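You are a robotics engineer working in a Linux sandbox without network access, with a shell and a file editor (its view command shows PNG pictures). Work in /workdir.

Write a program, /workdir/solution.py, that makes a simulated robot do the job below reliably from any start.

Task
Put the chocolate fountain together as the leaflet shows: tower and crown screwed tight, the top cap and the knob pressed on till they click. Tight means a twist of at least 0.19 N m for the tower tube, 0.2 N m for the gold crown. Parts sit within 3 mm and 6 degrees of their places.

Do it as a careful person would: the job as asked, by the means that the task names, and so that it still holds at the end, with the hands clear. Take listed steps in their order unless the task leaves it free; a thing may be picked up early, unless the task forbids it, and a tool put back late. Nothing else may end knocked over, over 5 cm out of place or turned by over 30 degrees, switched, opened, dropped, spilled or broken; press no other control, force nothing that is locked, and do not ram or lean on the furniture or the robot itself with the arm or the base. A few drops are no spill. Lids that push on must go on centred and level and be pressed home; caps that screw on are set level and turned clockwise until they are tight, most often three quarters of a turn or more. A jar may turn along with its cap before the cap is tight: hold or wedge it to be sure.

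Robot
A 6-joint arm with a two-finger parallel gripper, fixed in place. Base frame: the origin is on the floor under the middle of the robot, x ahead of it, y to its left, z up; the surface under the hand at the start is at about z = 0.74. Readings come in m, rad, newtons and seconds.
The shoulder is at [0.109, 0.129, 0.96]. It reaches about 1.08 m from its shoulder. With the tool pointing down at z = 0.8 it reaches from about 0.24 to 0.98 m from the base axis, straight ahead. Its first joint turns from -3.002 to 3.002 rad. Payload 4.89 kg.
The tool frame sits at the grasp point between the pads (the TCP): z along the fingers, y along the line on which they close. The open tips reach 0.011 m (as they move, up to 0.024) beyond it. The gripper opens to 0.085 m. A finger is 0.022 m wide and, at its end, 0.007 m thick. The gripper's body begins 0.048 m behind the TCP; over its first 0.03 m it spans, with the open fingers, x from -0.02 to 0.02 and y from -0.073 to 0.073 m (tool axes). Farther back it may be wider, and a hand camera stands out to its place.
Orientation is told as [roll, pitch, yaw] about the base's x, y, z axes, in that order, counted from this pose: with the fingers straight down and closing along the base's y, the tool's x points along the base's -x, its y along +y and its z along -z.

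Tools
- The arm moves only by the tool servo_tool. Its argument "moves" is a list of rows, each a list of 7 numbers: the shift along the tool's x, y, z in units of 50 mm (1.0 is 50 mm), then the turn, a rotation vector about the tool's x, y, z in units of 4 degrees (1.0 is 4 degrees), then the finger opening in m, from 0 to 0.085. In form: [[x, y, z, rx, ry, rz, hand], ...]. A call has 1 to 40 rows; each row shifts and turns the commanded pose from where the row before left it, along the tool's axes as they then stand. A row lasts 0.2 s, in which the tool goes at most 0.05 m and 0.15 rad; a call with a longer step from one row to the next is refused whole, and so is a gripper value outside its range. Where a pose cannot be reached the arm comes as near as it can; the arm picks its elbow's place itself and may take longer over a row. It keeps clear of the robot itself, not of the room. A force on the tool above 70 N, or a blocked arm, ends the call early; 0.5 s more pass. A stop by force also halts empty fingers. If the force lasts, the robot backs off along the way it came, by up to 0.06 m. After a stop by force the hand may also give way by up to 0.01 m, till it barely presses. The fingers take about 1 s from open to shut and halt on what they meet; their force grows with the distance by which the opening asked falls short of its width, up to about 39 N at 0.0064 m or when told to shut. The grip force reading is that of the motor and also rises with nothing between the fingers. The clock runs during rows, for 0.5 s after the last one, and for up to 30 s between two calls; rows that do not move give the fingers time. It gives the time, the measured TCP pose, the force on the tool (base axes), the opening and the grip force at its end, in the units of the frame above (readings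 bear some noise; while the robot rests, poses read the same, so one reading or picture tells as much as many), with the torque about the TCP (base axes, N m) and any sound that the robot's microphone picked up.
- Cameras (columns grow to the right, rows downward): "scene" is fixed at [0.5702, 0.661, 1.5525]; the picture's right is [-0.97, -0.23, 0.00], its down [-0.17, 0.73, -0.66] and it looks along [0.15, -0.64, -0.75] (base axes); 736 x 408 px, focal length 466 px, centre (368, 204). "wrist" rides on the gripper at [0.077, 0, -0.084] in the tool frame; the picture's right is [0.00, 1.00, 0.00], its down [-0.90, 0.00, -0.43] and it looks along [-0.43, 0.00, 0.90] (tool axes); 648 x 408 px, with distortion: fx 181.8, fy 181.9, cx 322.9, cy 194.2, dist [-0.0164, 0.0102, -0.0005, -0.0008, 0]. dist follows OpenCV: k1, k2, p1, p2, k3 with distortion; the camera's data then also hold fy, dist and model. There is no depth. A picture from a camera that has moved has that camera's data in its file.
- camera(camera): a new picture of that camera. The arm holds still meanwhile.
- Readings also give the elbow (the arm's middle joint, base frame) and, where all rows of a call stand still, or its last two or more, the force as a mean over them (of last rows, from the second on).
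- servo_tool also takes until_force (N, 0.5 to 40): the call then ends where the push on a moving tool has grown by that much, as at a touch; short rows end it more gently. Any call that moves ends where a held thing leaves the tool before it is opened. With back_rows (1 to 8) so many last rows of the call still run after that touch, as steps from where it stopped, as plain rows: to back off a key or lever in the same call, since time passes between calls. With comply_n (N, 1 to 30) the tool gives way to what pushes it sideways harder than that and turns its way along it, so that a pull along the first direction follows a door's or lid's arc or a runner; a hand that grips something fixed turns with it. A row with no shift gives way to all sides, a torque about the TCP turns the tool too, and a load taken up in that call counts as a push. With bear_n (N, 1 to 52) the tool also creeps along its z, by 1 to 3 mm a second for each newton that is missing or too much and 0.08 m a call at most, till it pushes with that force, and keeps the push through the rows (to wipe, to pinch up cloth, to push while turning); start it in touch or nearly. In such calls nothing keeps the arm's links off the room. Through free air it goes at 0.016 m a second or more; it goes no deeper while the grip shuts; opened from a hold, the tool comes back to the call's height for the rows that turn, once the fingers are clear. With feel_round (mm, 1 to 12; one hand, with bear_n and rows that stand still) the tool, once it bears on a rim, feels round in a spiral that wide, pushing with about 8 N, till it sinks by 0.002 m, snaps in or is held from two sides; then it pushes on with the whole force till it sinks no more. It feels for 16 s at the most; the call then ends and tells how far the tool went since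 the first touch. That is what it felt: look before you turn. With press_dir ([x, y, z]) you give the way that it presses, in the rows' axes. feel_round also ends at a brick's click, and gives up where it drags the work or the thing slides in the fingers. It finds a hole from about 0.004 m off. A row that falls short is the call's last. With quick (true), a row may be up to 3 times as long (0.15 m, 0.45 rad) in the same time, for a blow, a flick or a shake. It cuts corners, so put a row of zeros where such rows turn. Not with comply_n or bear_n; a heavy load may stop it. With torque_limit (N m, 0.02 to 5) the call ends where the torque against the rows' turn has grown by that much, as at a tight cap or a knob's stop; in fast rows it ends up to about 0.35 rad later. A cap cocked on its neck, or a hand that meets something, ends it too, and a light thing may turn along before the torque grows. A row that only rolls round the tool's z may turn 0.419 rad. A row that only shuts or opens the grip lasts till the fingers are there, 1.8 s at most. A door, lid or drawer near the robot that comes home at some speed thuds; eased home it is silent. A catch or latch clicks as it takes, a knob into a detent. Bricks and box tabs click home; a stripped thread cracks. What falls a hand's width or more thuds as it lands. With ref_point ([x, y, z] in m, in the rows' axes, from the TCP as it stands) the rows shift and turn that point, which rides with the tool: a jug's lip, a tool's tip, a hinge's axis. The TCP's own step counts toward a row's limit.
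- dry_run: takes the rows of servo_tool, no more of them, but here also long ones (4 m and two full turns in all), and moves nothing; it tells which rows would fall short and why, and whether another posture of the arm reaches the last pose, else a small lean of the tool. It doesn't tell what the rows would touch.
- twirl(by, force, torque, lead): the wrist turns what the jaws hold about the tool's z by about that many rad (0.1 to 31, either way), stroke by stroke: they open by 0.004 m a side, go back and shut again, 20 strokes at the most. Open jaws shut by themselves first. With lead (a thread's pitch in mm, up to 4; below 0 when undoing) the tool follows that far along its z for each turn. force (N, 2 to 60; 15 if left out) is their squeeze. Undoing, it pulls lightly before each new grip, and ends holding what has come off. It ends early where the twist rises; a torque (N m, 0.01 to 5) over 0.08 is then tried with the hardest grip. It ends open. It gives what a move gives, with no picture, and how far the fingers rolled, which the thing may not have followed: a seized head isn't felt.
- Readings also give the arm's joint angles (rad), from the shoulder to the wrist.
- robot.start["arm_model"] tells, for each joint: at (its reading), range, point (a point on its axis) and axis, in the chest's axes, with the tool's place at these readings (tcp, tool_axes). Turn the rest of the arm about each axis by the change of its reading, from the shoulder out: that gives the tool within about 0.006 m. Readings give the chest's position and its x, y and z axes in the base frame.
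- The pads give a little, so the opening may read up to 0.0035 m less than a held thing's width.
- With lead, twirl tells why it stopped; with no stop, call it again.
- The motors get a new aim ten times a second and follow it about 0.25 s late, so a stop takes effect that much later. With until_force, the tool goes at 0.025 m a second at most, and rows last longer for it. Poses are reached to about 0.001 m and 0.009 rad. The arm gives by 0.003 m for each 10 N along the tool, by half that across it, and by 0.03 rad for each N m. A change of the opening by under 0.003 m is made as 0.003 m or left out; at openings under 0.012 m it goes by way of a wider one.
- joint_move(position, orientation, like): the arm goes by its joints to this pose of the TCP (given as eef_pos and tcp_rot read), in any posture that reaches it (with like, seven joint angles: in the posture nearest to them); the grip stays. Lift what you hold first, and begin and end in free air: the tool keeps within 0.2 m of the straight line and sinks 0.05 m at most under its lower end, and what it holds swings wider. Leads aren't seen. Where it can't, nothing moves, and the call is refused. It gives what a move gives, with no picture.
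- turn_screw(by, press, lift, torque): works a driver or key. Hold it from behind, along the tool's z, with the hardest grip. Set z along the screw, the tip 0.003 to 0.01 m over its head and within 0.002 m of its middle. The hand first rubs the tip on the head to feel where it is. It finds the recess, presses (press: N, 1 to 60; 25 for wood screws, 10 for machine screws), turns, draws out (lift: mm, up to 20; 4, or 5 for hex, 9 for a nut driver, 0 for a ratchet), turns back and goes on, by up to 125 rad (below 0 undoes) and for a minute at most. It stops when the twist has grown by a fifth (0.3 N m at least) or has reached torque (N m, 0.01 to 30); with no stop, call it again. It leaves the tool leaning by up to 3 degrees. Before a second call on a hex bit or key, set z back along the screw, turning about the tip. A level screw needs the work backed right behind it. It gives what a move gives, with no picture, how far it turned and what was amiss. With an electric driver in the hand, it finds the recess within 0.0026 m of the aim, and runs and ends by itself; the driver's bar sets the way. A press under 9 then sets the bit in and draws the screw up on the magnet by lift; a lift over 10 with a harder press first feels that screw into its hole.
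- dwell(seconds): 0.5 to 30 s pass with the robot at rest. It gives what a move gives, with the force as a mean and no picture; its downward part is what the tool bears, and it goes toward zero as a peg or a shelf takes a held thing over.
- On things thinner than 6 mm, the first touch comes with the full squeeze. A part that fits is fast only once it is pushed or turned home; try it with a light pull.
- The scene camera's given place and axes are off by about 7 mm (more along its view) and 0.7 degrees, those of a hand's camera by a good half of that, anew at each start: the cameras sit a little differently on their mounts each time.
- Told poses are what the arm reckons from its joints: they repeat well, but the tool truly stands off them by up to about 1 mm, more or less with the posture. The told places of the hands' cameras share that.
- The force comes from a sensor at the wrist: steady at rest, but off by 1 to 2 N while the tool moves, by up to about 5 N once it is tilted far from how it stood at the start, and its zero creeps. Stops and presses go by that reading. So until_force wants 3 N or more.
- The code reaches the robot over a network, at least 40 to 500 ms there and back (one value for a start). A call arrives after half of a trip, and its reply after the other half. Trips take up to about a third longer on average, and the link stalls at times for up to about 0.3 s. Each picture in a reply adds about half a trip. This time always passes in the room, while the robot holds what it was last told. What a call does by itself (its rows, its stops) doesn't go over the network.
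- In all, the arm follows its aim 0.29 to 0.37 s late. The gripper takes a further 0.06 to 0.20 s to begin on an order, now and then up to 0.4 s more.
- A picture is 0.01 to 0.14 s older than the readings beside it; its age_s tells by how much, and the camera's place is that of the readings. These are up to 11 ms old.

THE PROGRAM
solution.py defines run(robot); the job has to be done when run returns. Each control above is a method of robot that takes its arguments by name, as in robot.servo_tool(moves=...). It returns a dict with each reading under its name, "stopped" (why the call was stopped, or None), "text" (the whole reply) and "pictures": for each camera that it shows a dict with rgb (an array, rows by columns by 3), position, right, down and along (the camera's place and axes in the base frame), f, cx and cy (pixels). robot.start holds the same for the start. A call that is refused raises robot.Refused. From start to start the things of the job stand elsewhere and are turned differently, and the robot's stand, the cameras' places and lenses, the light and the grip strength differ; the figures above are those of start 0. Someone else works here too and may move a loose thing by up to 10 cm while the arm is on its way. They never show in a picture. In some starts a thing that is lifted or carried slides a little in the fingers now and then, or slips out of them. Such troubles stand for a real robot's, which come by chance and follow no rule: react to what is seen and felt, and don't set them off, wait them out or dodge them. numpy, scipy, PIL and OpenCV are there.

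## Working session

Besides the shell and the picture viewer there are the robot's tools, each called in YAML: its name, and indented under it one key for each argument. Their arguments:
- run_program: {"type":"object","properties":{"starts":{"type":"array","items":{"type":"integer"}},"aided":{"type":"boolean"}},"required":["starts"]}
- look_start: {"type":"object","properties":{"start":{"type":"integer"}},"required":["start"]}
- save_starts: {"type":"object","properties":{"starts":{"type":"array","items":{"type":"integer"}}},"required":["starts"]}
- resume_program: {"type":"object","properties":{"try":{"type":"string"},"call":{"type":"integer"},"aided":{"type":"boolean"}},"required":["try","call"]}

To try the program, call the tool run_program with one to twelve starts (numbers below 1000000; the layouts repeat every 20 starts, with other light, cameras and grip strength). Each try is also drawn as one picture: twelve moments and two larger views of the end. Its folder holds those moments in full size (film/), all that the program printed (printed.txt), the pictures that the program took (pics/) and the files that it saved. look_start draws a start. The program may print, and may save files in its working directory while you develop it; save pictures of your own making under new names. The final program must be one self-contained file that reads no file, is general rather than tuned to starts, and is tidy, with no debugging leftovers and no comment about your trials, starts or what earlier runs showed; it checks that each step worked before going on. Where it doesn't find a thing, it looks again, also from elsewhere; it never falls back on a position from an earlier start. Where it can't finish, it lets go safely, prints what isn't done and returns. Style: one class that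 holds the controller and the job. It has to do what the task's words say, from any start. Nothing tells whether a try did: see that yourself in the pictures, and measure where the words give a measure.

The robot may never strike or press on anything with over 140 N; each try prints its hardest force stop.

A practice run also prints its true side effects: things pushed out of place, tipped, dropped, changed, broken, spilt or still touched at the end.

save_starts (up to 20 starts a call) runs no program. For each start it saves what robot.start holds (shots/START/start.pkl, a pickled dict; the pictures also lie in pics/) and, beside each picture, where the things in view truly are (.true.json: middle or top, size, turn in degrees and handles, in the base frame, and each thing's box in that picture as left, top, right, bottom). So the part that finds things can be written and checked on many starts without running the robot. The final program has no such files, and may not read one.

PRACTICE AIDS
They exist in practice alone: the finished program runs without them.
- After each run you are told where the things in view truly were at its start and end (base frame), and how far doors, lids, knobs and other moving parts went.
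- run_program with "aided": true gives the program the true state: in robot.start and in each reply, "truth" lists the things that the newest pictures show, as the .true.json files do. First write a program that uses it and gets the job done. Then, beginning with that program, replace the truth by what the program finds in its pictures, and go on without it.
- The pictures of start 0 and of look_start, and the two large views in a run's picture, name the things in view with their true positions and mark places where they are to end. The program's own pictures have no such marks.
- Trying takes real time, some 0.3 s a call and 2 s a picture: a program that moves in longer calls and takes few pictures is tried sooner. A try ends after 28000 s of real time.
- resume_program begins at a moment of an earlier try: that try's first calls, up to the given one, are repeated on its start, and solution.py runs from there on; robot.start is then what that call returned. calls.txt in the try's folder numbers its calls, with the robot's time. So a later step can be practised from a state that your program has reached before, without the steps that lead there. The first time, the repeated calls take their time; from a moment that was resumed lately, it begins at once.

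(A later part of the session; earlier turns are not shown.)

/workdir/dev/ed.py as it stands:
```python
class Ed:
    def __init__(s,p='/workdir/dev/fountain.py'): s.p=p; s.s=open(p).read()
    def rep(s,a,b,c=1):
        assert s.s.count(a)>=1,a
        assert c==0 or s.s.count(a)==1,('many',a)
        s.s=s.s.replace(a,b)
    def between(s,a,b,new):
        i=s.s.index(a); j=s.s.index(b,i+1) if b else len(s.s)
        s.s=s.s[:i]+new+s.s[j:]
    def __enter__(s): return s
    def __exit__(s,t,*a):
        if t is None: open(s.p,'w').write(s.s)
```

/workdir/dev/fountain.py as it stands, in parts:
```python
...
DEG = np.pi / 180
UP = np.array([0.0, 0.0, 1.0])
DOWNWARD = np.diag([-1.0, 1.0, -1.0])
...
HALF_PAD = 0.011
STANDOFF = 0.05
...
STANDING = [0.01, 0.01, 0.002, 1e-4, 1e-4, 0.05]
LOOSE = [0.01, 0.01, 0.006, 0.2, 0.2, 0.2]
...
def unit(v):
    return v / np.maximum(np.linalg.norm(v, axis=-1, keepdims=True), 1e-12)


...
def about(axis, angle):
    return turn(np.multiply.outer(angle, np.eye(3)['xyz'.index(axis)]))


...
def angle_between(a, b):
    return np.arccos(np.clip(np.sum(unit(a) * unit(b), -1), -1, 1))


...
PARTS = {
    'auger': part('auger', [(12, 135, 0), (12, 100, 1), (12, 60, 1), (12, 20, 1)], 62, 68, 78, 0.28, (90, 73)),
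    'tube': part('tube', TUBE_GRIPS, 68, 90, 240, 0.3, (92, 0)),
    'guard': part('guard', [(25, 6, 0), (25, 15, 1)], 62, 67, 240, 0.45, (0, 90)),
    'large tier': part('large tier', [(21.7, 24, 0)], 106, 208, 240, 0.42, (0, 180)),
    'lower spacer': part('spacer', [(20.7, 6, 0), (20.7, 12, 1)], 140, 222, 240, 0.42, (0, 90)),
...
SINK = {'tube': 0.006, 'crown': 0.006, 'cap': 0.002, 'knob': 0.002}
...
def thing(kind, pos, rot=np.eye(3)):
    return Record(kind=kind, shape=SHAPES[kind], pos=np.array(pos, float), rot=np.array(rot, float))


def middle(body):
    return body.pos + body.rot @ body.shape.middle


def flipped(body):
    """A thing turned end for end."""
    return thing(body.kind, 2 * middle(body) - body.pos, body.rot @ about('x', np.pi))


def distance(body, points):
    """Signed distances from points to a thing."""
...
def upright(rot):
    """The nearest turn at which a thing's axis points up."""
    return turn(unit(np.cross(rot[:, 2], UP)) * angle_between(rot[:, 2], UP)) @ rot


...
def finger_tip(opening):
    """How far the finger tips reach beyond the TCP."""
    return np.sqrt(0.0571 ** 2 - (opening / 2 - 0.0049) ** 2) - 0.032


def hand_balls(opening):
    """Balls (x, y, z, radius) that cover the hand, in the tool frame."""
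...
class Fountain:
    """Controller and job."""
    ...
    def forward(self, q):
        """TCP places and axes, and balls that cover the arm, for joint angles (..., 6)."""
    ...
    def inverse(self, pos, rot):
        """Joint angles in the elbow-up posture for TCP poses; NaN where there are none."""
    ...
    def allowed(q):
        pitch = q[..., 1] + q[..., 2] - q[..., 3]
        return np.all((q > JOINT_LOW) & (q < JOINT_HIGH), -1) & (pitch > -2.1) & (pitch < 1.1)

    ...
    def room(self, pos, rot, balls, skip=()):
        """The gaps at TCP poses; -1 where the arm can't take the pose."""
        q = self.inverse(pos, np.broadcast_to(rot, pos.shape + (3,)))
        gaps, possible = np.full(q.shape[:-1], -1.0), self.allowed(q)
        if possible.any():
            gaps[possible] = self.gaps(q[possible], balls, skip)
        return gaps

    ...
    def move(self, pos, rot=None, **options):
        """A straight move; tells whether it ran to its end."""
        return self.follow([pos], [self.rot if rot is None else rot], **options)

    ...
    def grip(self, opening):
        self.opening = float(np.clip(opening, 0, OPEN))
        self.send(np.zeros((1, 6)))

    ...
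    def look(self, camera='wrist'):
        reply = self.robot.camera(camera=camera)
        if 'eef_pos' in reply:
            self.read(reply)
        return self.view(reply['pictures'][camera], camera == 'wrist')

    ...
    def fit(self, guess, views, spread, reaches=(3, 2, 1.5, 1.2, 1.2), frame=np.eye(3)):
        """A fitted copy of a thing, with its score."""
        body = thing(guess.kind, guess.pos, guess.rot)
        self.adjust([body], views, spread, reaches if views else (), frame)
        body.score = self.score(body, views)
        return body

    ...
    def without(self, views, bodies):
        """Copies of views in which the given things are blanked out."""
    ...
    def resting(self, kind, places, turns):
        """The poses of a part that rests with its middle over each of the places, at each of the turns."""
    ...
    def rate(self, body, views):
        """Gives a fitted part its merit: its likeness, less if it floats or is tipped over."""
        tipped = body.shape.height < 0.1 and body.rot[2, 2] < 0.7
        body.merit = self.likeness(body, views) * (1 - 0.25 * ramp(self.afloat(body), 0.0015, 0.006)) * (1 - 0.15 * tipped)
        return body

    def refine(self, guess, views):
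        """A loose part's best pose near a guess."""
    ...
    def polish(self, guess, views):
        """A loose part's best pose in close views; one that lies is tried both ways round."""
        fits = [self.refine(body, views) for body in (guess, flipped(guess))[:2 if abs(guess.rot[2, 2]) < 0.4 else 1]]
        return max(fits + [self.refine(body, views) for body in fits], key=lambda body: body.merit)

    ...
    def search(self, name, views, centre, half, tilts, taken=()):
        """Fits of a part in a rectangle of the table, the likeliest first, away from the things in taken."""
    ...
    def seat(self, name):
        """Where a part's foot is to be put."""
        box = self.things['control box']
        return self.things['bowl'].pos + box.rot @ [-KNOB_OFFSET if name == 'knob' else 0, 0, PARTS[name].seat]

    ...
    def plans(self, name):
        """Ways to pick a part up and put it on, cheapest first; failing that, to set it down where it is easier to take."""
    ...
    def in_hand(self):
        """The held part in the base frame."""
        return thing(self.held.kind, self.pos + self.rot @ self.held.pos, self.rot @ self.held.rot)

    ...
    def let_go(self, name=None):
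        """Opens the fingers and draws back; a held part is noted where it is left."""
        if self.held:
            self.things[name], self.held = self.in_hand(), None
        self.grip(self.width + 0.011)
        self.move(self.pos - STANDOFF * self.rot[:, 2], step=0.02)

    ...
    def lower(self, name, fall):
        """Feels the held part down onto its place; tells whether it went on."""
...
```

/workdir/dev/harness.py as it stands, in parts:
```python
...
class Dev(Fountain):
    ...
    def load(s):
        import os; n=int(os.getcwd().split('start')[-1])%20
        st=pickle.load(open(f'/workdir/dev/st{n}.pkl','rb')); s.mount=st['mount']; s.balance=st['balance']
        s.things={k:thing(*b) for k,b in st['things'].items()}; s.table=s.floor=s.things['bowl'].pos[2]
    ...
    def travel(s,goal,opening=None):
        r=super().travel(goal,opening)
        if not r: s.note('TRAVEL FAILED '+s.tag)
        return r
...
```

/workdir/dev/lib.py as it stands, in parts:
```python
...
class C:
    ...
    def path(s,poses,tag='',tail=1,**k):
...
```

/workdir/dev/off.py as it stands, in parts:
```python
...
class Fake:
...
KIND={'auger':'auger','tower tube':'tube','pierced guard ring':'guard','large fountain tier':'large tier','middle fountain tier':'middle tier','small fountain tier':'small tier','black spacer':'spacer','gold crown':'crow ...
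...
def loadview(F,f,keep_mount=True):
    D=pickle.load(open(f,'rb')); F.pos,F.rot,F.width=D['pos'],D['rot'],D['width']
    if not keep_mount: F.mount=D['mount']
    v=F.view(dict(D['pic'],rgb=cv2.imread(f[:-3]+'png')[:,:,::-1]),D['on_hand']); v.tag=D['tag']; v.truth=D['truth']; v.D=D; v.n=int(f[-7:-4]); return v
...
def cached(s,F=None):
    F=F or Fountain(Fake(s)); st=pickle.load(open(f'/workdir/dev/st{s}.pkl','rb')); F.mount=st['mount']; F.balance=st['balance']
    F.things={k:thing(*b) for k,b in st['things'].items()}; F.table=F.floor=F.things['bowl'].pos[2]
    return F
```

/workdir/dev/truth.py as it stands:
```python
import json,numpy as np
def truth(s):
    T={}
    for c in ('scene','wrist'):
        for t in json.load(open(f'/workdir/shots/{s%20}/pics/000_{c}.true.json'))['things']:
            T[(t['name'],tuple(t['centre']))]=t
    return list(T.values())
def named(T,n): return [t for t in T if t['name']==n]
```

View /tmp/v/a.png

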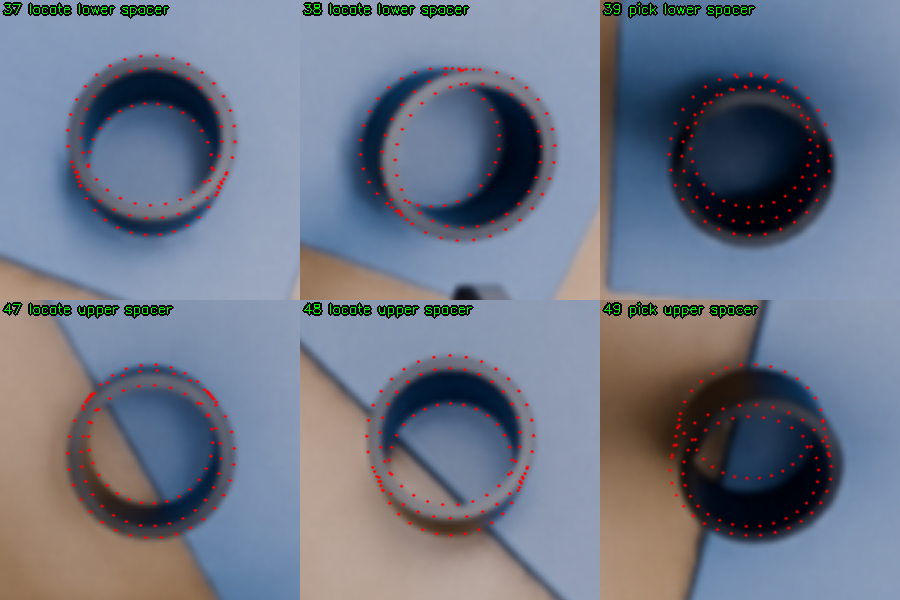

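```bash
cd /workdir && cat > /tmp/t41.py <<'EOF'
# replay all first inspections from runs; compare polish result with truth
import sys,re; sys.path.insert(0,'/workdir/dev')
from off import *
def cases(pats,names):
    for d in sorted(sum((glob.glob('/workdir/runs/'+p+'*') for p in pats),[])):
        s=int(d.split('start')[1])
        if not os.path.exists(d+'/log.txt'): continue
        for l in open(d+'/log.txt'):
            m=re.match(r'([A-Z ]+) v(\d+) inspect S(\S+) trust (\S+) err \[(.*)\] tilt (\S+)/(\d+)',l[5:])
            if m and float(m[4])>=1 and any(n in m[1].lower() for n in names):
                F=Fountain(Fake(s)); n=int(m[2]); V=[loadview(F,d+'/v%03d.pkl'%k,False) for k in (n-1,n)]
                D=V[1].D; F.balance=D['balance']; F.table=D['table']; F.done=D['done']; F.things={k:thing(*b) for k,b in D['things'].items()}
                yield d.split('/')[-1],m[1].lower(),F,V,m
if __name__=='__main__':
  E=[]
  for d,name,F,V,m in cases(sys.argv[1].split(','),sys.argv[2:]):
    guess=F.things[name]
    fits=[guess]+F.search(name,V,middle(guess),(0.018,0.018),PARTS[name].tilts,[])[:1]
    b=max((F.polish(b,V) for b in fits),key=lambda b:b.merit)
    T=[t for t in V[1].truth if KIND.get(t['name'])==b.kind]
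    if not T: continue
    t=min(T,key=lambda t:np.linalg.norm(middle(b)-t['centre'])); e=(middle(b)-t['centre'])*1e3; tl=angle_between(b.rot[:,2],UP)/DEG
    E.append((np.linalg.norm(e),abs(tl-t['tilt'])))
    if E[-1][0]>1.5 or E[-1][1]>2.5: print(d,name,e.round(1),'tilt %.1f/%d S%.2f M%.2f'%(tl,t['tilt'],b.score,b.merit),flush=True)
  E=np.array(E); print(len(E),E.mean(0).round(2),E.max(0).round(1))
EOF
time python3 /tmp/t41.py 025,026,028 spacer guard
```

```text
028_start57 lower spacer [ 0.9  1.5 -2.7] tilt 10.7/0 S0.70 M0.51
028_start57 upper spacer [-1.6  0.5 -3.7] tilt 9.4/0 S0.66 M0.45
60 [0.82 0.86] [ 4.1 10.7]
real	0m28.129s
user	0m27.602s
sys	0m1.042s
```

```bash
cd /workdir && PYTHONPATH=dev python3 - <<'EOF'
from ed import Ed
with Ed() as e:
    e.rep("""        \"\"\"A loose part's best pose in close views; one that lies is tried both ways round.\"\"\"
        fits = [self.refine(body, views) for body in (guess, flipped(guess))[:2 if abs(guess.rot[2, 2]) < 0.4 else 1]]
        return max(fits + [self.refine(body, views) for body in fits], key=lambda body: body.merit)
""","""        \"\"\"A loose part's best pose in close views; one that lies is tried both ways round, one that leans also upright.\"\"\"
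        fits = [self.refine(body, views) for body in (guess, flipped(guess))[:2 if abs(guess.rot[2, 2]) < 0.4 else 1]]
        fits += [self.refine(body, views) for body in fits]
        if fits[-1].rot[2, 2] > 0.9:
            pos, rot = self.resting(guess.kind, middle(fits[-1])[None], upright(fits[-1].rot)[None])
            standing = self.fit(thing(guess.kind, pos[0], rot[0]), views, STANDING, (2, 1.5, 1.2))
            fits.append(self.rate(self.fit(standing, views, LOOSE, (1, 1)), views))
            if DBG: print([(round(b.score,2),round(b.merit,2),round(angle_between(b.rot[:,2],UP)/DEG)) for b in fits+[self.rate(standing,views)]]) #dev
        return max(fits, key=lambda body: body.merit)
""")
    e.rep("MM = 0.001\n","MM = 0.001\nDBG = False #dev\n")
    e.rep("""        bowl = self.things['bowl']
        fitted = self.fit(bowl, [seen], STANDING)
""","""        bowl, (seen,) = self.things['bowl'], self.without([seen], [self.in_hand()])
        fitted = self.fit(bowl, [seen], STANDING)
""")
EOF
sed -i 's/^DBG = False/DBG = True/' dev/fountain.py; python3 /tmp/t41.py 028_start57 spacer; sed -i 's/^DBG = True/DBG = False/' dev/fountain.py
```

```text
[(np.float64(0.81), np.float64(0.46), 0), (np.float64(0.81), np.float64(0.46), 0), (np.float64(0.81), np.float64(0.46), 0), (np.float64(0.81), np.float64(0.46), 0)]
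[(np.float64(0.7), np.float64(0.5), 11), (np.float64(0.7), np.float64(0.51), 11), (np.float64(0.81), np.float64(0.48), 0), (np.float64(0.81), np.float64(0.48), 0)]
028_start57 lower spacer [ 0.9  1.5 -2.7] tilt 10.7/0 S0.70 M0.51
[(np.float64(0.64), np.float64(0.44), 10), (np.float64(0.66), np.float64(0.45), 9), (np.float64(0.79), np.float64(0.48), 0), (np.float64(0.79), np.float64(0.48), 0)]
[(np.float64(0.68), np.float64(0.44), 9), (np.float64(0.68), np.float64(0.44), 9), (np.float64(0.78), np.float64(0.48), 0), (np.float64(0.78), np.float64(0.48), 0)]
2 [1.87 5.4 ] [ 3.2 10.7]
```

```bash
cd /workdir && PYTHONPATH=dev python3 - <<'EOF'
from ed import Ed
with Ed() as e:
    e.between("            if DBG: print([(round(b.score","\n    def candidates","""        return max(fits, key=lambda body: body.merit * body.score)
""")
EOF
time python3 /tmp/t41.py 025,026,028 spacer guard tier crown cap knob; cat /tmp/t38.py
```

```text
025_start9 knob [-0.7  0.2 -0.2] tilt 25.6/29 S0.69 M0.56
026_start2 knob [-0.3 -0.5  1.5] tilt 1.0/0 S0.71 M0.20
026_start6 crown [-0.1 -0.4  0.1] tilt 2.6/0 S0.83 M0.41
028_start50 middle tier [0.5 1.6 0.5] tilt 0.2/0 S0.73 M0.73
179 [0.73 0.6 ] [1.7 3.4]
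import sys; sys.path.insert(0,'/workdir/dev')
from off import *
F=cached(11)
for n in list(PARTS)[:7]: F.things[n]=thing(PARTS[n].kind,F.seat(n)-(0.006*UP if n in('tube','crown') else 0))
b=F.things['small tier']; box=F.things['tier board']; print((b.pos-box.pos)@box.rot, b.rot[:,2], F.things['leaflet'].pos,yawof(F.things['leaflet']))
r=unit(np.append(b.pos[:2]-ARM_FOOT,0)); balls=hand_balls(0.055)
S=about('z',np.arange(0,360,3)*DEG)
for shift in (0,0.005,0.01,0.02,0.03,0.04):
    best=(-1,)
    for lean in np.arange(15,80,5)*DEG:
        rot=DOWNWARD@about('y',lean); corner=HALF_PAD*(np.sin(lean)+np.cos(lean))
        pinch=np.array([corner-0.006,0,0.024+corner]); pos=pinch-rot[:,2]*(finger_tip(0.0434)-HALF_PAD)
        P=b.pos-shift*r+b.rot@S@pos; R=b.rot@S@rot
        g=F.room(P,R,balls,['small tier']); k=g.argmax()
        if g[k]>best[0]: best=(round(g[k],4),round(lean/DEG),F.inverse(P[k],R[k]).round(2))
    print(shift,best)
for s in range(20):
    F=cached(s); print(s,[(n,round(np.linalg.norm(middle(F.things[n])[:2]-ARM_FOOT),2)) for n in PARTS if np.linalg.norm(middle(F.things[n])[:2]-ARM_FOOT)>0.9],round(np.linalg.norm(F.things['bowl'].pos[:2]-ARM_FOOT),2),round(wrap(yawof(F.things['control box'])-np.degrees(np.arctan2(*(F.things['bowl'].pos[1::-1]-ARM_FOOT[::-1]))))))
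real	1m25.124s
user	1m25.594s
sys	0m0.820s
```

look_start:
  start: 11

```text
time_s: 0.0
eef_pos: [0.4069, -0.2164, 1.0641]
tcp_rot: [0.0, 0.0, 0.002]
contact_force: [0.0, 0.0, 0.0]
torque: [0.0, 0.0, 0.0]
gripper_width: 0.0851
gripper_force: 0.1
joint angles: [-0.892, -0.237, 0.0, 1.979, 1.744, 1.571, -0.892]
elbow: [0.003, 0.0821, 1.3728]
chest position: [-0.0001, -0.0001, 0.96]
chest axes: [[1.0, 0.0004, 0.0], [-0.0004, 1.0, 0.0], [0.0, 0.0, 1.0]]
pictures: runs/029_start11/pics/000_scene.png, runs/029_start11/pics/000_wrist.png
```

View /workdir/runs/029_start11/pics/000_scene.png

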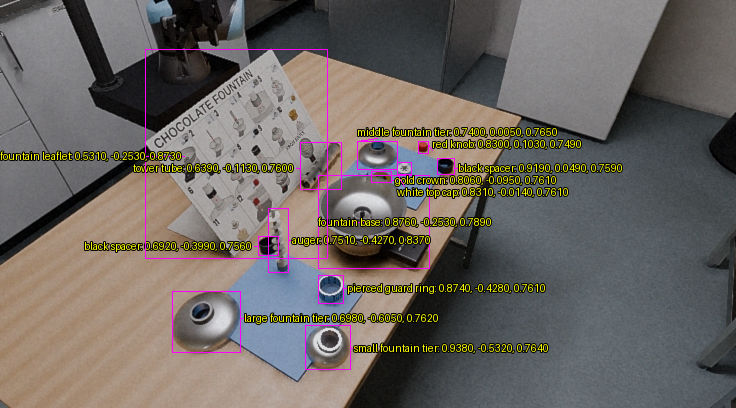

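```bash
cd /workdir && python3 /tmp/t38.py; cat runs/026_start11/log.txt | cut -c1-150 | grep -v 'standoff\|bowl \|kept' | tail -32; python3 - <<'EOF'
import json
for t in json.load(open('/workdir/shots/11/pics/000_scene.true.json')) if 0 else []: pass
EOF
ls shots/11 shots/11/pics
```

```text
[-0.12713503  0.02583907  0.00616058] [1.49638847e-01 7.65956840e-04 9.88740425e-01] [ 0.62649209 -0.24600074  0.74322126] -176.09658136132433
0 (np.float64(-0.026), 70, array([-0.88,  1.52,  0.41,  2.62,  0.66,  2.41]))
0.005 (np.float64(-0.024), 70, array([-0.89,  1.52,  0.39,  2.54,  0.62,  2.34]))
0.01 (np.float64(-0.0213), 70, array([-0.89,  1.5 ,  0.45,  2.57,  0.62,  2.34]))
0.02 (np.float64(-0.0159), 70, array([-0.9 ,  1.47,  0.49,  2.51,  0.58,  2.25]))
0.03 (np.float64(-0.0109), 70, array([-0.91,  1.45,  0.52,  2.43,  0.55,  2.16]))
0.04 (np.float64(-0.0061), 30, array([-0.68,  1.26,  0.59,  2.25,  1.58,  2.96]))
0 [] 0.75 3
1 [('middle tier', np.float64(0.9))] 0.74 23
2 [('tube', np.float64(0.92)), ('middle tier', np.float64(0.93)), ('knob', np.float64(0.91))] 0.76 23
3 [] 0.72 12
4 [('tube', np.float64(0.95)), ('middle tier', np.float64(0.99))] 0.76 23
5 [('middle tier', np.float64(0.94))] 0.77 10
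6 [] 0.75 6
7 [] 0.73 15
8 [] 0.69 4
9 [] 0.67 8
10 [] 0.68 14
11 [('guard', np.float64(0.92)), ('small tier', np.float64(1.03))] 0.83 -161
12 [('knob', np.float64(0.92))] 0.72 5
13 [('tube', np.float64(0.9)), ('middle tier', np.float64(0.99))] 0.81 13
14 [('middle tier', np.float64(0.95))] 0.8 14
15 [('tube', np.float64(0.93)), ('middle tier', np.float64(0.98)), ('knob', np.float64(0.92))] 0.8 14
16 [('middle tier', np.float64(0.97))] 0.75 19
17 [('knob', np.float64(0.92))] 0.71 10
18 [] 0.66 12
19 [('tube', np.float64(0.94)), ('middle tier', np.float64(0.96))] 0.82 10
  32 SURVEY table 0.7401 mount [-2.  -2.4  5.  -6.5  2.4  2.4] auger 0.61 err [ 0.   0.7 -0.1] tilt 0.0/0; tube 0.52 err [ 0.1  0.4 -0.6] tilt 91.7/92
  67 AUGER v15 inspect S0.58 trust 2.06 err [ 0.   0.8 -0.2] tilt 0.0/0
  82 picked lean 0 w 0.0229 fall 0 c0.2 slack 0
  96 confirm 0.56 at 0, high 0.35 at 21
 103 TUBE v20 inspect S0.62 trust 2.07 err [ 0.1  0.3 -0.9] tilt 91.6/92
 117 picked lean -60 w 0.0340 fall 0 c3.2 slack 0
 201 twists [0.18 0.2  0.23 0.26 0.29]
 204 screwed True by 6.3
 205 confirm 0.61 at 0, high 0.43 at 4
 210 GUARD v25 inspect S0.75 trust 1.67 err [-0.   1.1  0.5] tilt 1.3/0
 224 picked lean 15 w 0.0500 fall 103 c4.0 slack 0
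 242 confirm 0.42 at 0, high 0.28 at 137
 247 LARGE TIER v30 inspect S0.77 trust 1.84 err [0.6 0.  0.6] tilt 4.9/4
 261 picked lean -30 w 0.0437 fall 0 c0.6 slack 0
 278 confirm 0.41 at 1, high 0.34 at 4
 285 LOWER SPACER v35 inspect S0.83 trust 1.97 err [0.2 1.3 0.1] tilt 0.1/0
 299 picked lean 30 w 0.0422 fall 0 c0.8 slack 0
 317 confirm 0.33 at 2, high 0.27 at 4
 322 MIDDLE TIER v40 inspect S0.86 trust 2.05 err [ 0.5  1.3 -0.2] tilt 0.5/0
 334 picked lean 22 w 0.0425 fall 0 c0.6 slack 0
 350 confirm 0.42 at 0, high 0.29 at 5
 357 UPPER SPACER v45 inspect S0.70 trust 1.66 err [0.2 0.8 1. ] tilt 16.6/17
 372 picked lean 22 w 0.0414 fall 0 c0.7 slack 0
 385 confirm 0.41 at -1, high 0.38 at 26
 391 SMALL TIER v50 inspect S0.69 trust 1.64 err [ 0.2  0.6 -0.6] tilt 8.6/9
shots/11:
pics
start.pkl

shots/11/pics:
000_scene.json
000_scene.png
000_scene.true.json
000_wrist.json
000_wrist.png
000_wrist.true.json
```

```bash
cd /workdir && cat > /tmp/t42.py <<'EOF'
import sys; sys.path.insert(0,'/workdir/dev')
from off import *
F=cached(11)
print([ (j['range']) for j in F.robot.start['arm_model']['joints']] if 'joints' in F.robot.start['arm_model'] else F.robot.start['arm_model'])
for n in list(PARTS)[:7]: F.things[n]=thing(PARTS[n].kind,F.seat(n)-(0.006*UP if n in('tube','crown') else 0))
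def why(q,balls,skip):
    arm=F.forward(q); C=np.vstack([arm.pos+balls[:,:3]@arm.rot.T,arm.centres]); r=np.append(balls[:,3],arm.radii); out=[]
    G={k:distance(b,C)-r for k,b in F.things.items() if k not in skip}; G['table']=C[:,2]-r-F.table
    for k,g in G.items():
        for lab,sl in (('hand',slice(0,len(balls))),('arm',slice(len(balls),None))):
            if g[sl].min()<0.004: out.append('%s/%s%d %.0f'%(k,lab,g[sl].argmin(),g[sl].min()*1e3))
    return out
S=about('z',np.arange(0,360,3)*DEG)
def scan(b,name,R0,low,w):
  balls=hand_balls(w)
  for lean in np.arange(-75,80,7.5)*DEG:
    rot=DOWNWARD@about('y',lean); corner=HALF_PAD*(abs(np.sin(lean))+np.cos(lean))
    pinch=np.array([np.sign(lean)*(corner-0.006),0,low+corner]); pos=pinch-rot[:,2]*(finger_tip(2*R0)-HALF_PAD)
    own=(distance(thing(b.kind,np.zeros(3)),pos+hand_balls(2*R0+0.002)[:,:3]@rot.T)-balls[:,3]).min()
    P=b.pos+b.rot@S@pos; R=b.rot@S@rot
    g=F.room(P,R,balls,[name]); k=g.argmax(); q=F.inverse(P[k],R[k])
    if g[k]>-0.1: print(round(lean/DEG),'own %.0f'%(own*1e3),q.round(2),why(q,balls,[name]))
if __name__=='__main__':
  scan(F.things['small tier'],'small tier',0.0217,0.024,0.055)
  print('knob'); scan(thing('knob',F.seat('knob')),'knob',0.0138,0.005,0.036)
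EOF
python3 /tmp/t42.py
```

```text
{'at': [-0.89169, -0.23684, 0.0, 1.9799, 1.74306, 1.57115, -0.89221], 'range': [[-2.96706, 2.96706], [-1.65806, 1.95477], [0.0, 0.0], [0.03491, 2.86234], [-1.15192, 4.76475], [-2.96706, 2.96706], [-3.05433, 3.05433]], 'point': [[0.06, 0.0, 0.0], [0.1674, 0.0867, 0.0], [0.1674, 0.0867, 0.0], [0.0028, 0.082, 0.4131], [0.2454, -0.2185, 0.3459], [0.3442, -0.1387, 0.3459], [0.407, -0.2166, 0.2459]], 'axis': [[0.0, 0.0, 1.0], [0.7781, 0.6281, 0.0], [0.0, 0.0, 0.0], [0.7781, 0.6281, 0.0], [-0.7781, -0.6281, 0.0], [-0.6281, 0.7781, 0.0], [-0.0003, -0.0002, -1.0]], 'slides': [False, False, False, False, False, False, False], 'tcp': [0.407, -0.2166, 0.1039], 'tool_axes': [[-1.0, -0.0005, 0.0003], [-0.0005, 1.0, -0.0002], [-0.0003, -0.0002, -1.0]]}
-75 own 1 [-0.88  1.56  0.41  2.82  0.65 -0.58] ['leaflet/arm0 -29', 'tier board/hand152 -20', 'table/hand152 -12', 'table/arm22 3']
-68 own 1 [-0.88  1.53  0.34  2.45  0.66 -0.83] ['leaflet/arm0 -26', 'tier board/hand152 -1']
-60 own 1 [-0.86  1.5   0.31  2.28  0.77 -0.91] ['leaflet/arm11 -30']
-52 own 1 [-0.84  1.47  0.3   2.2   0.91 -0.89] ['leaflet/arm11 -40']
-45 own 1 [-0.67  1.32  0.63  2.61  1.57 -0.14] ['leaflet/arm9 -32']
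-38 own 2 [-0.7   1.36  0.44  2.32  1.48 -0.28] ['leaflet/arm9 -34']
38 own 2 [-0.7   1.36  0.44  2.32  1.48  2.86] ['leaflet/arm9 -34']
45 own 1 [-0.69  1.31  0.63  2.6   1.52  2.96] ['leaflet/arm10 -35']
52 own 1 [-0.84  1.47  0.3   2.2   0.91  2.25] ['leaflet/arm11 -40']
60 own 1 [-0.86  1.5   0.31  2.28  0.77  2.24] ['leaflet/arm11 -30']
68 own 1 [-0.88  1.53  0.34  2.45  0.66  2.31] ['leaflet/arm0 -26']
75 own 1 [-0.88  1.56  0.41  2.82  0.65  2.56] ['leaflet/arm0 -29', 'table/arm22 3']
knob
-75 own 1 [-0.25  1.42  0.88  3.55  2.19  0.19] ['bowl/hand142 -23', 'bowl/arm18 -3', 'leaflet/arm6 -45', 'peg board/hand152 -2', 'peg board/arm22 -47', 'tube peg/arm20 -38', 'cap/arm23 -7', 'crown/arm20 -36', 'table/hand152 -24', 'table/arm22 -49']
-68 own 2 [-0.35  1.26  1.15  3.58  1.78  0.09] ['bowl/hand69 -29', 'leaflet/arm7 -25', 'peg board/arm22 -21', 'tube peg/arm22 -27', 'large tier/hand147 -27', 'middle tier/hand144 2', 'guard/hand119 -10', 'auger/hand118 0', 'tube/hand118 -5', 'table/hand152 -6', 'table/arm22 -13']
-60 own 2 [-0.29  1.23  1.08  3.3   1.99  0.26] ['bowl/hand142 -19', 'bowl/arm18 -7', 'leaflet/arm7 -7', 'large tier/hand142 -14', 'guard/hand118 -0']
-52 own 2 [-0.22  1.28  0.81  2.71  2.29  0.74] ['bowl/hand108 -11', 'leaflet/arm7 -0', 'large tier/hand119 -6', 'large tier/arm18 -0', 'middle tier/arm18 -9']
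-45 own 2 [-0.23  1.29  0.65  2.34  2.27  0.99] ['bowl/hand108 -9', 'leaflet/arm5 0', 'middle tier/arm18 -6', 'upper spacer/arm18 1']
-38 own 2 [-0.26  1.25  0.66  2.28  2.13  0.95] ['bowl/hand108 -10', 'leaflet/arm6 2', 'large tier/hand111 -0', 'upper spacer/arm18 -8', 'auger/arm18 -1', 'tube/arm18 -7']
-30 own 2 [-0.54  1.17  0.74  2.14  1.09 -1.12] ['bowl/hand61 -10', 'large tier/hand44 -11', 'middle tier/hand69 -9', 'tube/arm23 4']
-22 own 2 [-0.31  1.33  0.38  1.89  1.92  1.07] ['bowl/hand108 -9', 'leaflet/arm6 -7', 'large tier/hand111 3', 'auger/arm17 -9', 'tube/arm18 -9']
-15 own 2 [-0.48  1.27  0.44  1.84  1.34 -1.09] ['bowl/hand35 -10', 'leaflet/arm7 -1', 'large tier/hand152 3', 'middle tier/hand152 -1', 'auger/arm23 1']
-7 own 2 [-0.4   1.31  0.36  1.8   1.59  0.17] ['bowl/hand108 -9', 'leaflet/arm21 -5', 'middle tier/hand152 -4']
7 own 2 [-0.42  1.3   0.38  1.81  1.54  2.88] ['bowl/hand50 -2', 'leaflet/arm21 -3', 'middle tier/hand70 -2']
15 own 2 [-0.47  1.22  0.58  1.97  1.38  2.33] ['bowl/hand123 -9', 'leaflet/arm7 4', 'middle tier/hand143 -9', 'auger/arm23 -1', 'tube/arm23 2']
22 own 2 [-0.31  1.33  0.38  1.89  1.92 -2.07] ['bowl/hand32 -9', 'leaflet/arm6 -7', 'large tier/hand43 3', 'auger/arm17 -9', 'tube/arm18 -9']
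30 own 2 [-0.37  1.1   0.97  2.58  1.7  -2.92] ['bowl/hand49 -10', 'large tier/hand39 -10', 'middle tier/hand69 -7']
38 own 2 [-0.26  1.25  0.66  2.28  2.13 -2.19] ['bowl/hand32 -10', 'leaflet/arm6 2', 'large tier/hand43 -0', 'upper spacer/arm18 -8', 'auger/arm18 -1', 'tube/arm18 -7']
45 own 2 [-0.23  1.29  0.65  2.34  2.27 -2.15] ['bowl/hand32 -9', 'leaflet/arm5 0', 'middle tier/arm18 -6', 'upper spacer/arm18 1']
52 own 2 [-0.22  1.28  0.81  2.71  2.29 -2.4 ] ['bowl/hand32 -11', 'leaflet/arm7 -0', 'large tier/hand46 -6', 'large tier/arm18 -0', 'middle tier/arm18 -9']
60 own 2 [-0.29  1.23  1.08  3.3   1.99 -2.88] ['bowl/hand69 -19', 'bowl/arm18 -7', 'leaflet/arm7 -7', 'large tier/hand69 -14', 'guard/hand40 -0']
68 own 2 [-0.24  1.34  0.93  3.35  2.21 -2.83] ['bowl/hand69 -25', 'bowl/arm18 -14', 'leaflet/arm6 -29', 'peg board/arm22 -16', 'tube peg/arm20 -8', 'cap/arm22 2', 'crown/arm20 -18', 'table/arm22 -8']
75 own 1 [-0.25  1.42  0.88  3.55  2.19 -2.95] ['bowl/hand69 -23', 'bowl/arm18 -3', 'leaflet/arm6 -45', 'peg board/arm22 -47', 'tube peg/arm20 -38', 'cap/arm23 -7', 'crown/arm20 -36', 'table/arm22 -49']
```

```bash
cd /workdir && cat > /tmp/t43.py <<'EOF'
import sys; sys.path.insert(0,'/workdir/dev')
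from off import *
for mode in ('none','+.2','-.25'):
    F=cached(11); L=F.things['leaflet']
    if mode=='none': del F.things['leaflet']
    else: L.pos=L.pos+[0,float(mode),0]
    out=''
    for n,sp in PARTS.items():
        if n in ('guard','small tier','crown','cap','knob'):
          try:
            P=F.plans(n); p=P[0]; out+=' | %s %d/%.0f/%.0f c%.1f'%(n[:3],round(p.hold.lean/DEG),(p.opening-p.hold.width)*1e3,p.fall*1e3,p.cost)+(' n%d'%len(P) if len(P)<20 else '')+(' PARK' if p.parks else '')+(' SLACK%g'%F.slack if F.slack else '')
          except Unfinished: out+=' | %s NONE'%n[:3]
        F.slack=0; F.things[n]=thing(sp.kind,F.seat(n)-SINK.get(n,0)*UP); F.done.append(n)
    print(mode,out,flush=True)
EOF
python3 /tmp/t43.py; python3 -c "
import json
for t in json.load(open('/workdir/shots/11/pics/000_scene.true.json')): print(t)
" | cut -c1-260 | grep -i 'leaf\|board\|base'; tail -3 runs/026_start11/calls.txt
```

```text
none  | gua -45/26/0 c1.6 | sma -45/26/0 c1.8 | cro 7/26/0 c0.5 | cap -7/26/0 c0.5 | kno NONE
+.2  | gua -45/26/0 c1.7 | sma -52/26/0 c3.2 n18 | cro 7/26/0 c0.5 | cap -7/26/0 c0.5 | kno NONE
-.25  | gua -15/26/103 c4.3 | sma NONE | cro 7/26/0 c0.5 | cap -7/26/0 c0.5 | kno NONE
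209 390.8 s camera
210 394.6 s servo_tool
211 394.6 s camera
```

View /workdir/runs/029_start11/pics/000_wrist.png

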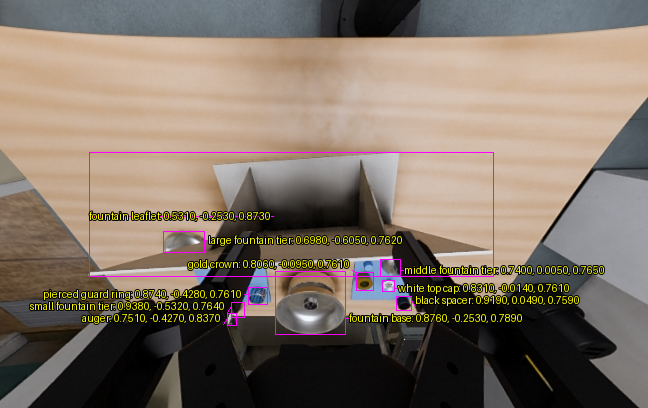

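```bash
cd /workdir && python3 - <<'EOF'
import json
d=json.load(open('/workdir/shots/11/pics/000_scene.true.json'))
T=d if isinstance(d,list) else [v for v in d.values() if isinstance(v,list)][0]
for t in T:
    if any(k in t['name'] for k in ('leaf','board','base')): print(t)
print([k for k in d] if isinstance(d,dict) else '')
EOF
cat dev/truth.py
```

```text
{'name': 'fountain base', 'centre': [0.876, -0.253, 0.789], 'size': [0.185, 0.245, 0.098], 'yaw': 92.0, 'tilt': 0, 'foot_top_z': [0.74, 0.838], 'box': [318, 175, 429, 268]}
{'name': 'fountain leaflet', 'centre': [0.531, -0.253, 0.873], 'size': [0.42, 0.193, 0.265], 'yaw': 94.0, 'tilt': 0, 'foot_top_z': [0.74, 1.005], 'box': [145, 49, 327, 258]}
['time_s', 'things']
import json,numpy as np
def truth(s):
    T={}
    for c in ('scene','wrist'):
        for t in json.load(open(f'/workdir/shots/{s%20}/pics/000_{c}.true.json'))['things']:
            T[(t['name'],tuple(t['centre']))]=t
    return list(T.values())
def named(T,n): return [t for t in T if t['name']==n]
```

```bash
cd /workdir && cat > solution.py <<'EOF'
import sys; sys.path.insert(0,'/workdir/dev')
from harness import *
def run(robot):
    F=Dev(robot); F.load(); F.verbose=True
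    L=F.things['leaflet']; slope=unit(L.rot@[142,0,265]); 
    for sgn in (1,-1):
        x=sgn*L.rot[:,1]; z=-slope; rot=np.c_[x,np.cross(z,x),z]
        pos=L.pos+L.rot@[0.1435,0,0.264]-slope*0.005
        q=F.inverse(pos-STANDOFF*z,rot); print(q.round(2),F.allowed(q))
        if F.allowed(q): break
    F.travel(q,0.03); F.look(); F.move(pos,rot,until_force=5); F.grip(0); F.look()
    way=L.rot[:,1]*np.sign(L.rot[1,1])
    for k in range(4):
        F.move(F.pos+0.04*way,until_force=20); print(F.pos,F.force,F.torque,F.width)
    F.look('scene'); F.let_go(); F.look('scene')
    print([t for t in F.truth if 'leaf' in t['name']])
EOF
```

```text
(no output)
```

run_program:
  starts: [11]
  aided: true

```text
start 11: the program ran to its end; ended at 21 s after 13 calls; force stops 0; side effects: none; picture: runs/030_start11/film.png
truly, at the start (base frame, m): fountain base middle [0.876, -0.253, 0.789], turned 92.0 degrees; auger middle [0.751, -0.427, 0.837], turned 89.0 degrees; pierced guard ring middle [0.874, -0.428, 0.761], turned 71.0 degrees; large fountain tier middle [0.698, -0.605, 0.762], turned -123.0 degrees; black spacer middle [0.692, -0.399, 0.756], turned 172.0 degrees; middle fountain tier middle [0.74, 0.005, 0.765], turned 91.0 degrees; black spacer middle [0.919, 0.049, 0.759], turned 78.0 degrees; small fountain tier middle [0.938, -0.532, 0.764], turned 3.0 degrees; tower tube middle [0.639, -0.113, 0.76], turned 2.0 degrees; gold crown middle [0.806, -0.095, 0.761], turned 84.0 degrees; white top cap middle [0.831, -0.014, 0.761], turned 62.0 degrees; red knob middle [0.83, 0.103, 0.749], turned -35.0 degrees; fountain leaflet middle [0.531, -0.253, 0.873], turned 94.0 degrees
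truly, at the end (base frame, m): fountain base middle [0.876, -0.253, 0.789], turned 92.0 degrees; auger middle [0.751, -0.427, 0.837], turned 89.0 degrees; pierced guard ring middle [0.874, -0.428, 0.761], turned 71.0 degrees; large fountain tier middle [0.698, -0.605, 0.762], turned -123.0 degrees; black spacer middle [0.692, -0.399, 0.756], turned 172.0 degrees; middle fountain tier middle [0.74, 0.005, 0.765], turned 91.0 degrees; black spacer middle [0.919, 0.049, 0.759], turned 78.0 degrees; small fountain tier middle [0.938, -0.532, 0.764], turned 3.0 degrees; tower tube middle [0.639, -0.113, 0.76], turned 2.0 degrees; gold crown middle [0.806, -0.095, 0.761], turned 84.0 degrees; white top cap middle [0.831, -0.014, 0.761], turned 62.0 degrees; red knob middle [0.83, 0.103, 0.749], turned -35.0 degrees; fountain leaflet middle [0.521, -0.093, 0.873], turned 94.0 degrees
[-1.11 -0.24  2.17  2.14  1.11 -2.7 ] True
[ 0.4794 -0.2163  1.0005] [-0.6  1.2 -0.5] [-0.18 -0.18 -0.22] 0.003
[ 0.4767 -0.1764  1.0003] [-0.4  0.5 -0.6] [-0.23 -0.24 -0.23] 0.003
[ 0.4738 -0.136   1.0004] [ 0.  -0.5 -0.8] [ 0.08 -0.21 -0.16] 0.003
[ 0.4713 -0.0962  1.0002] [-0.4  0.6 -0.8] [-0.07 -0.16 -0.13] 0.003
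[{'name': 'fountain leaflet', 'centre': [0.521, -0.093, 0.873], 'size': [0.42, 0.193, 0.265], 'yaw': 94.0, 'tilt': 0, 'foot_top_z': [0.74, 1.005]}]
```

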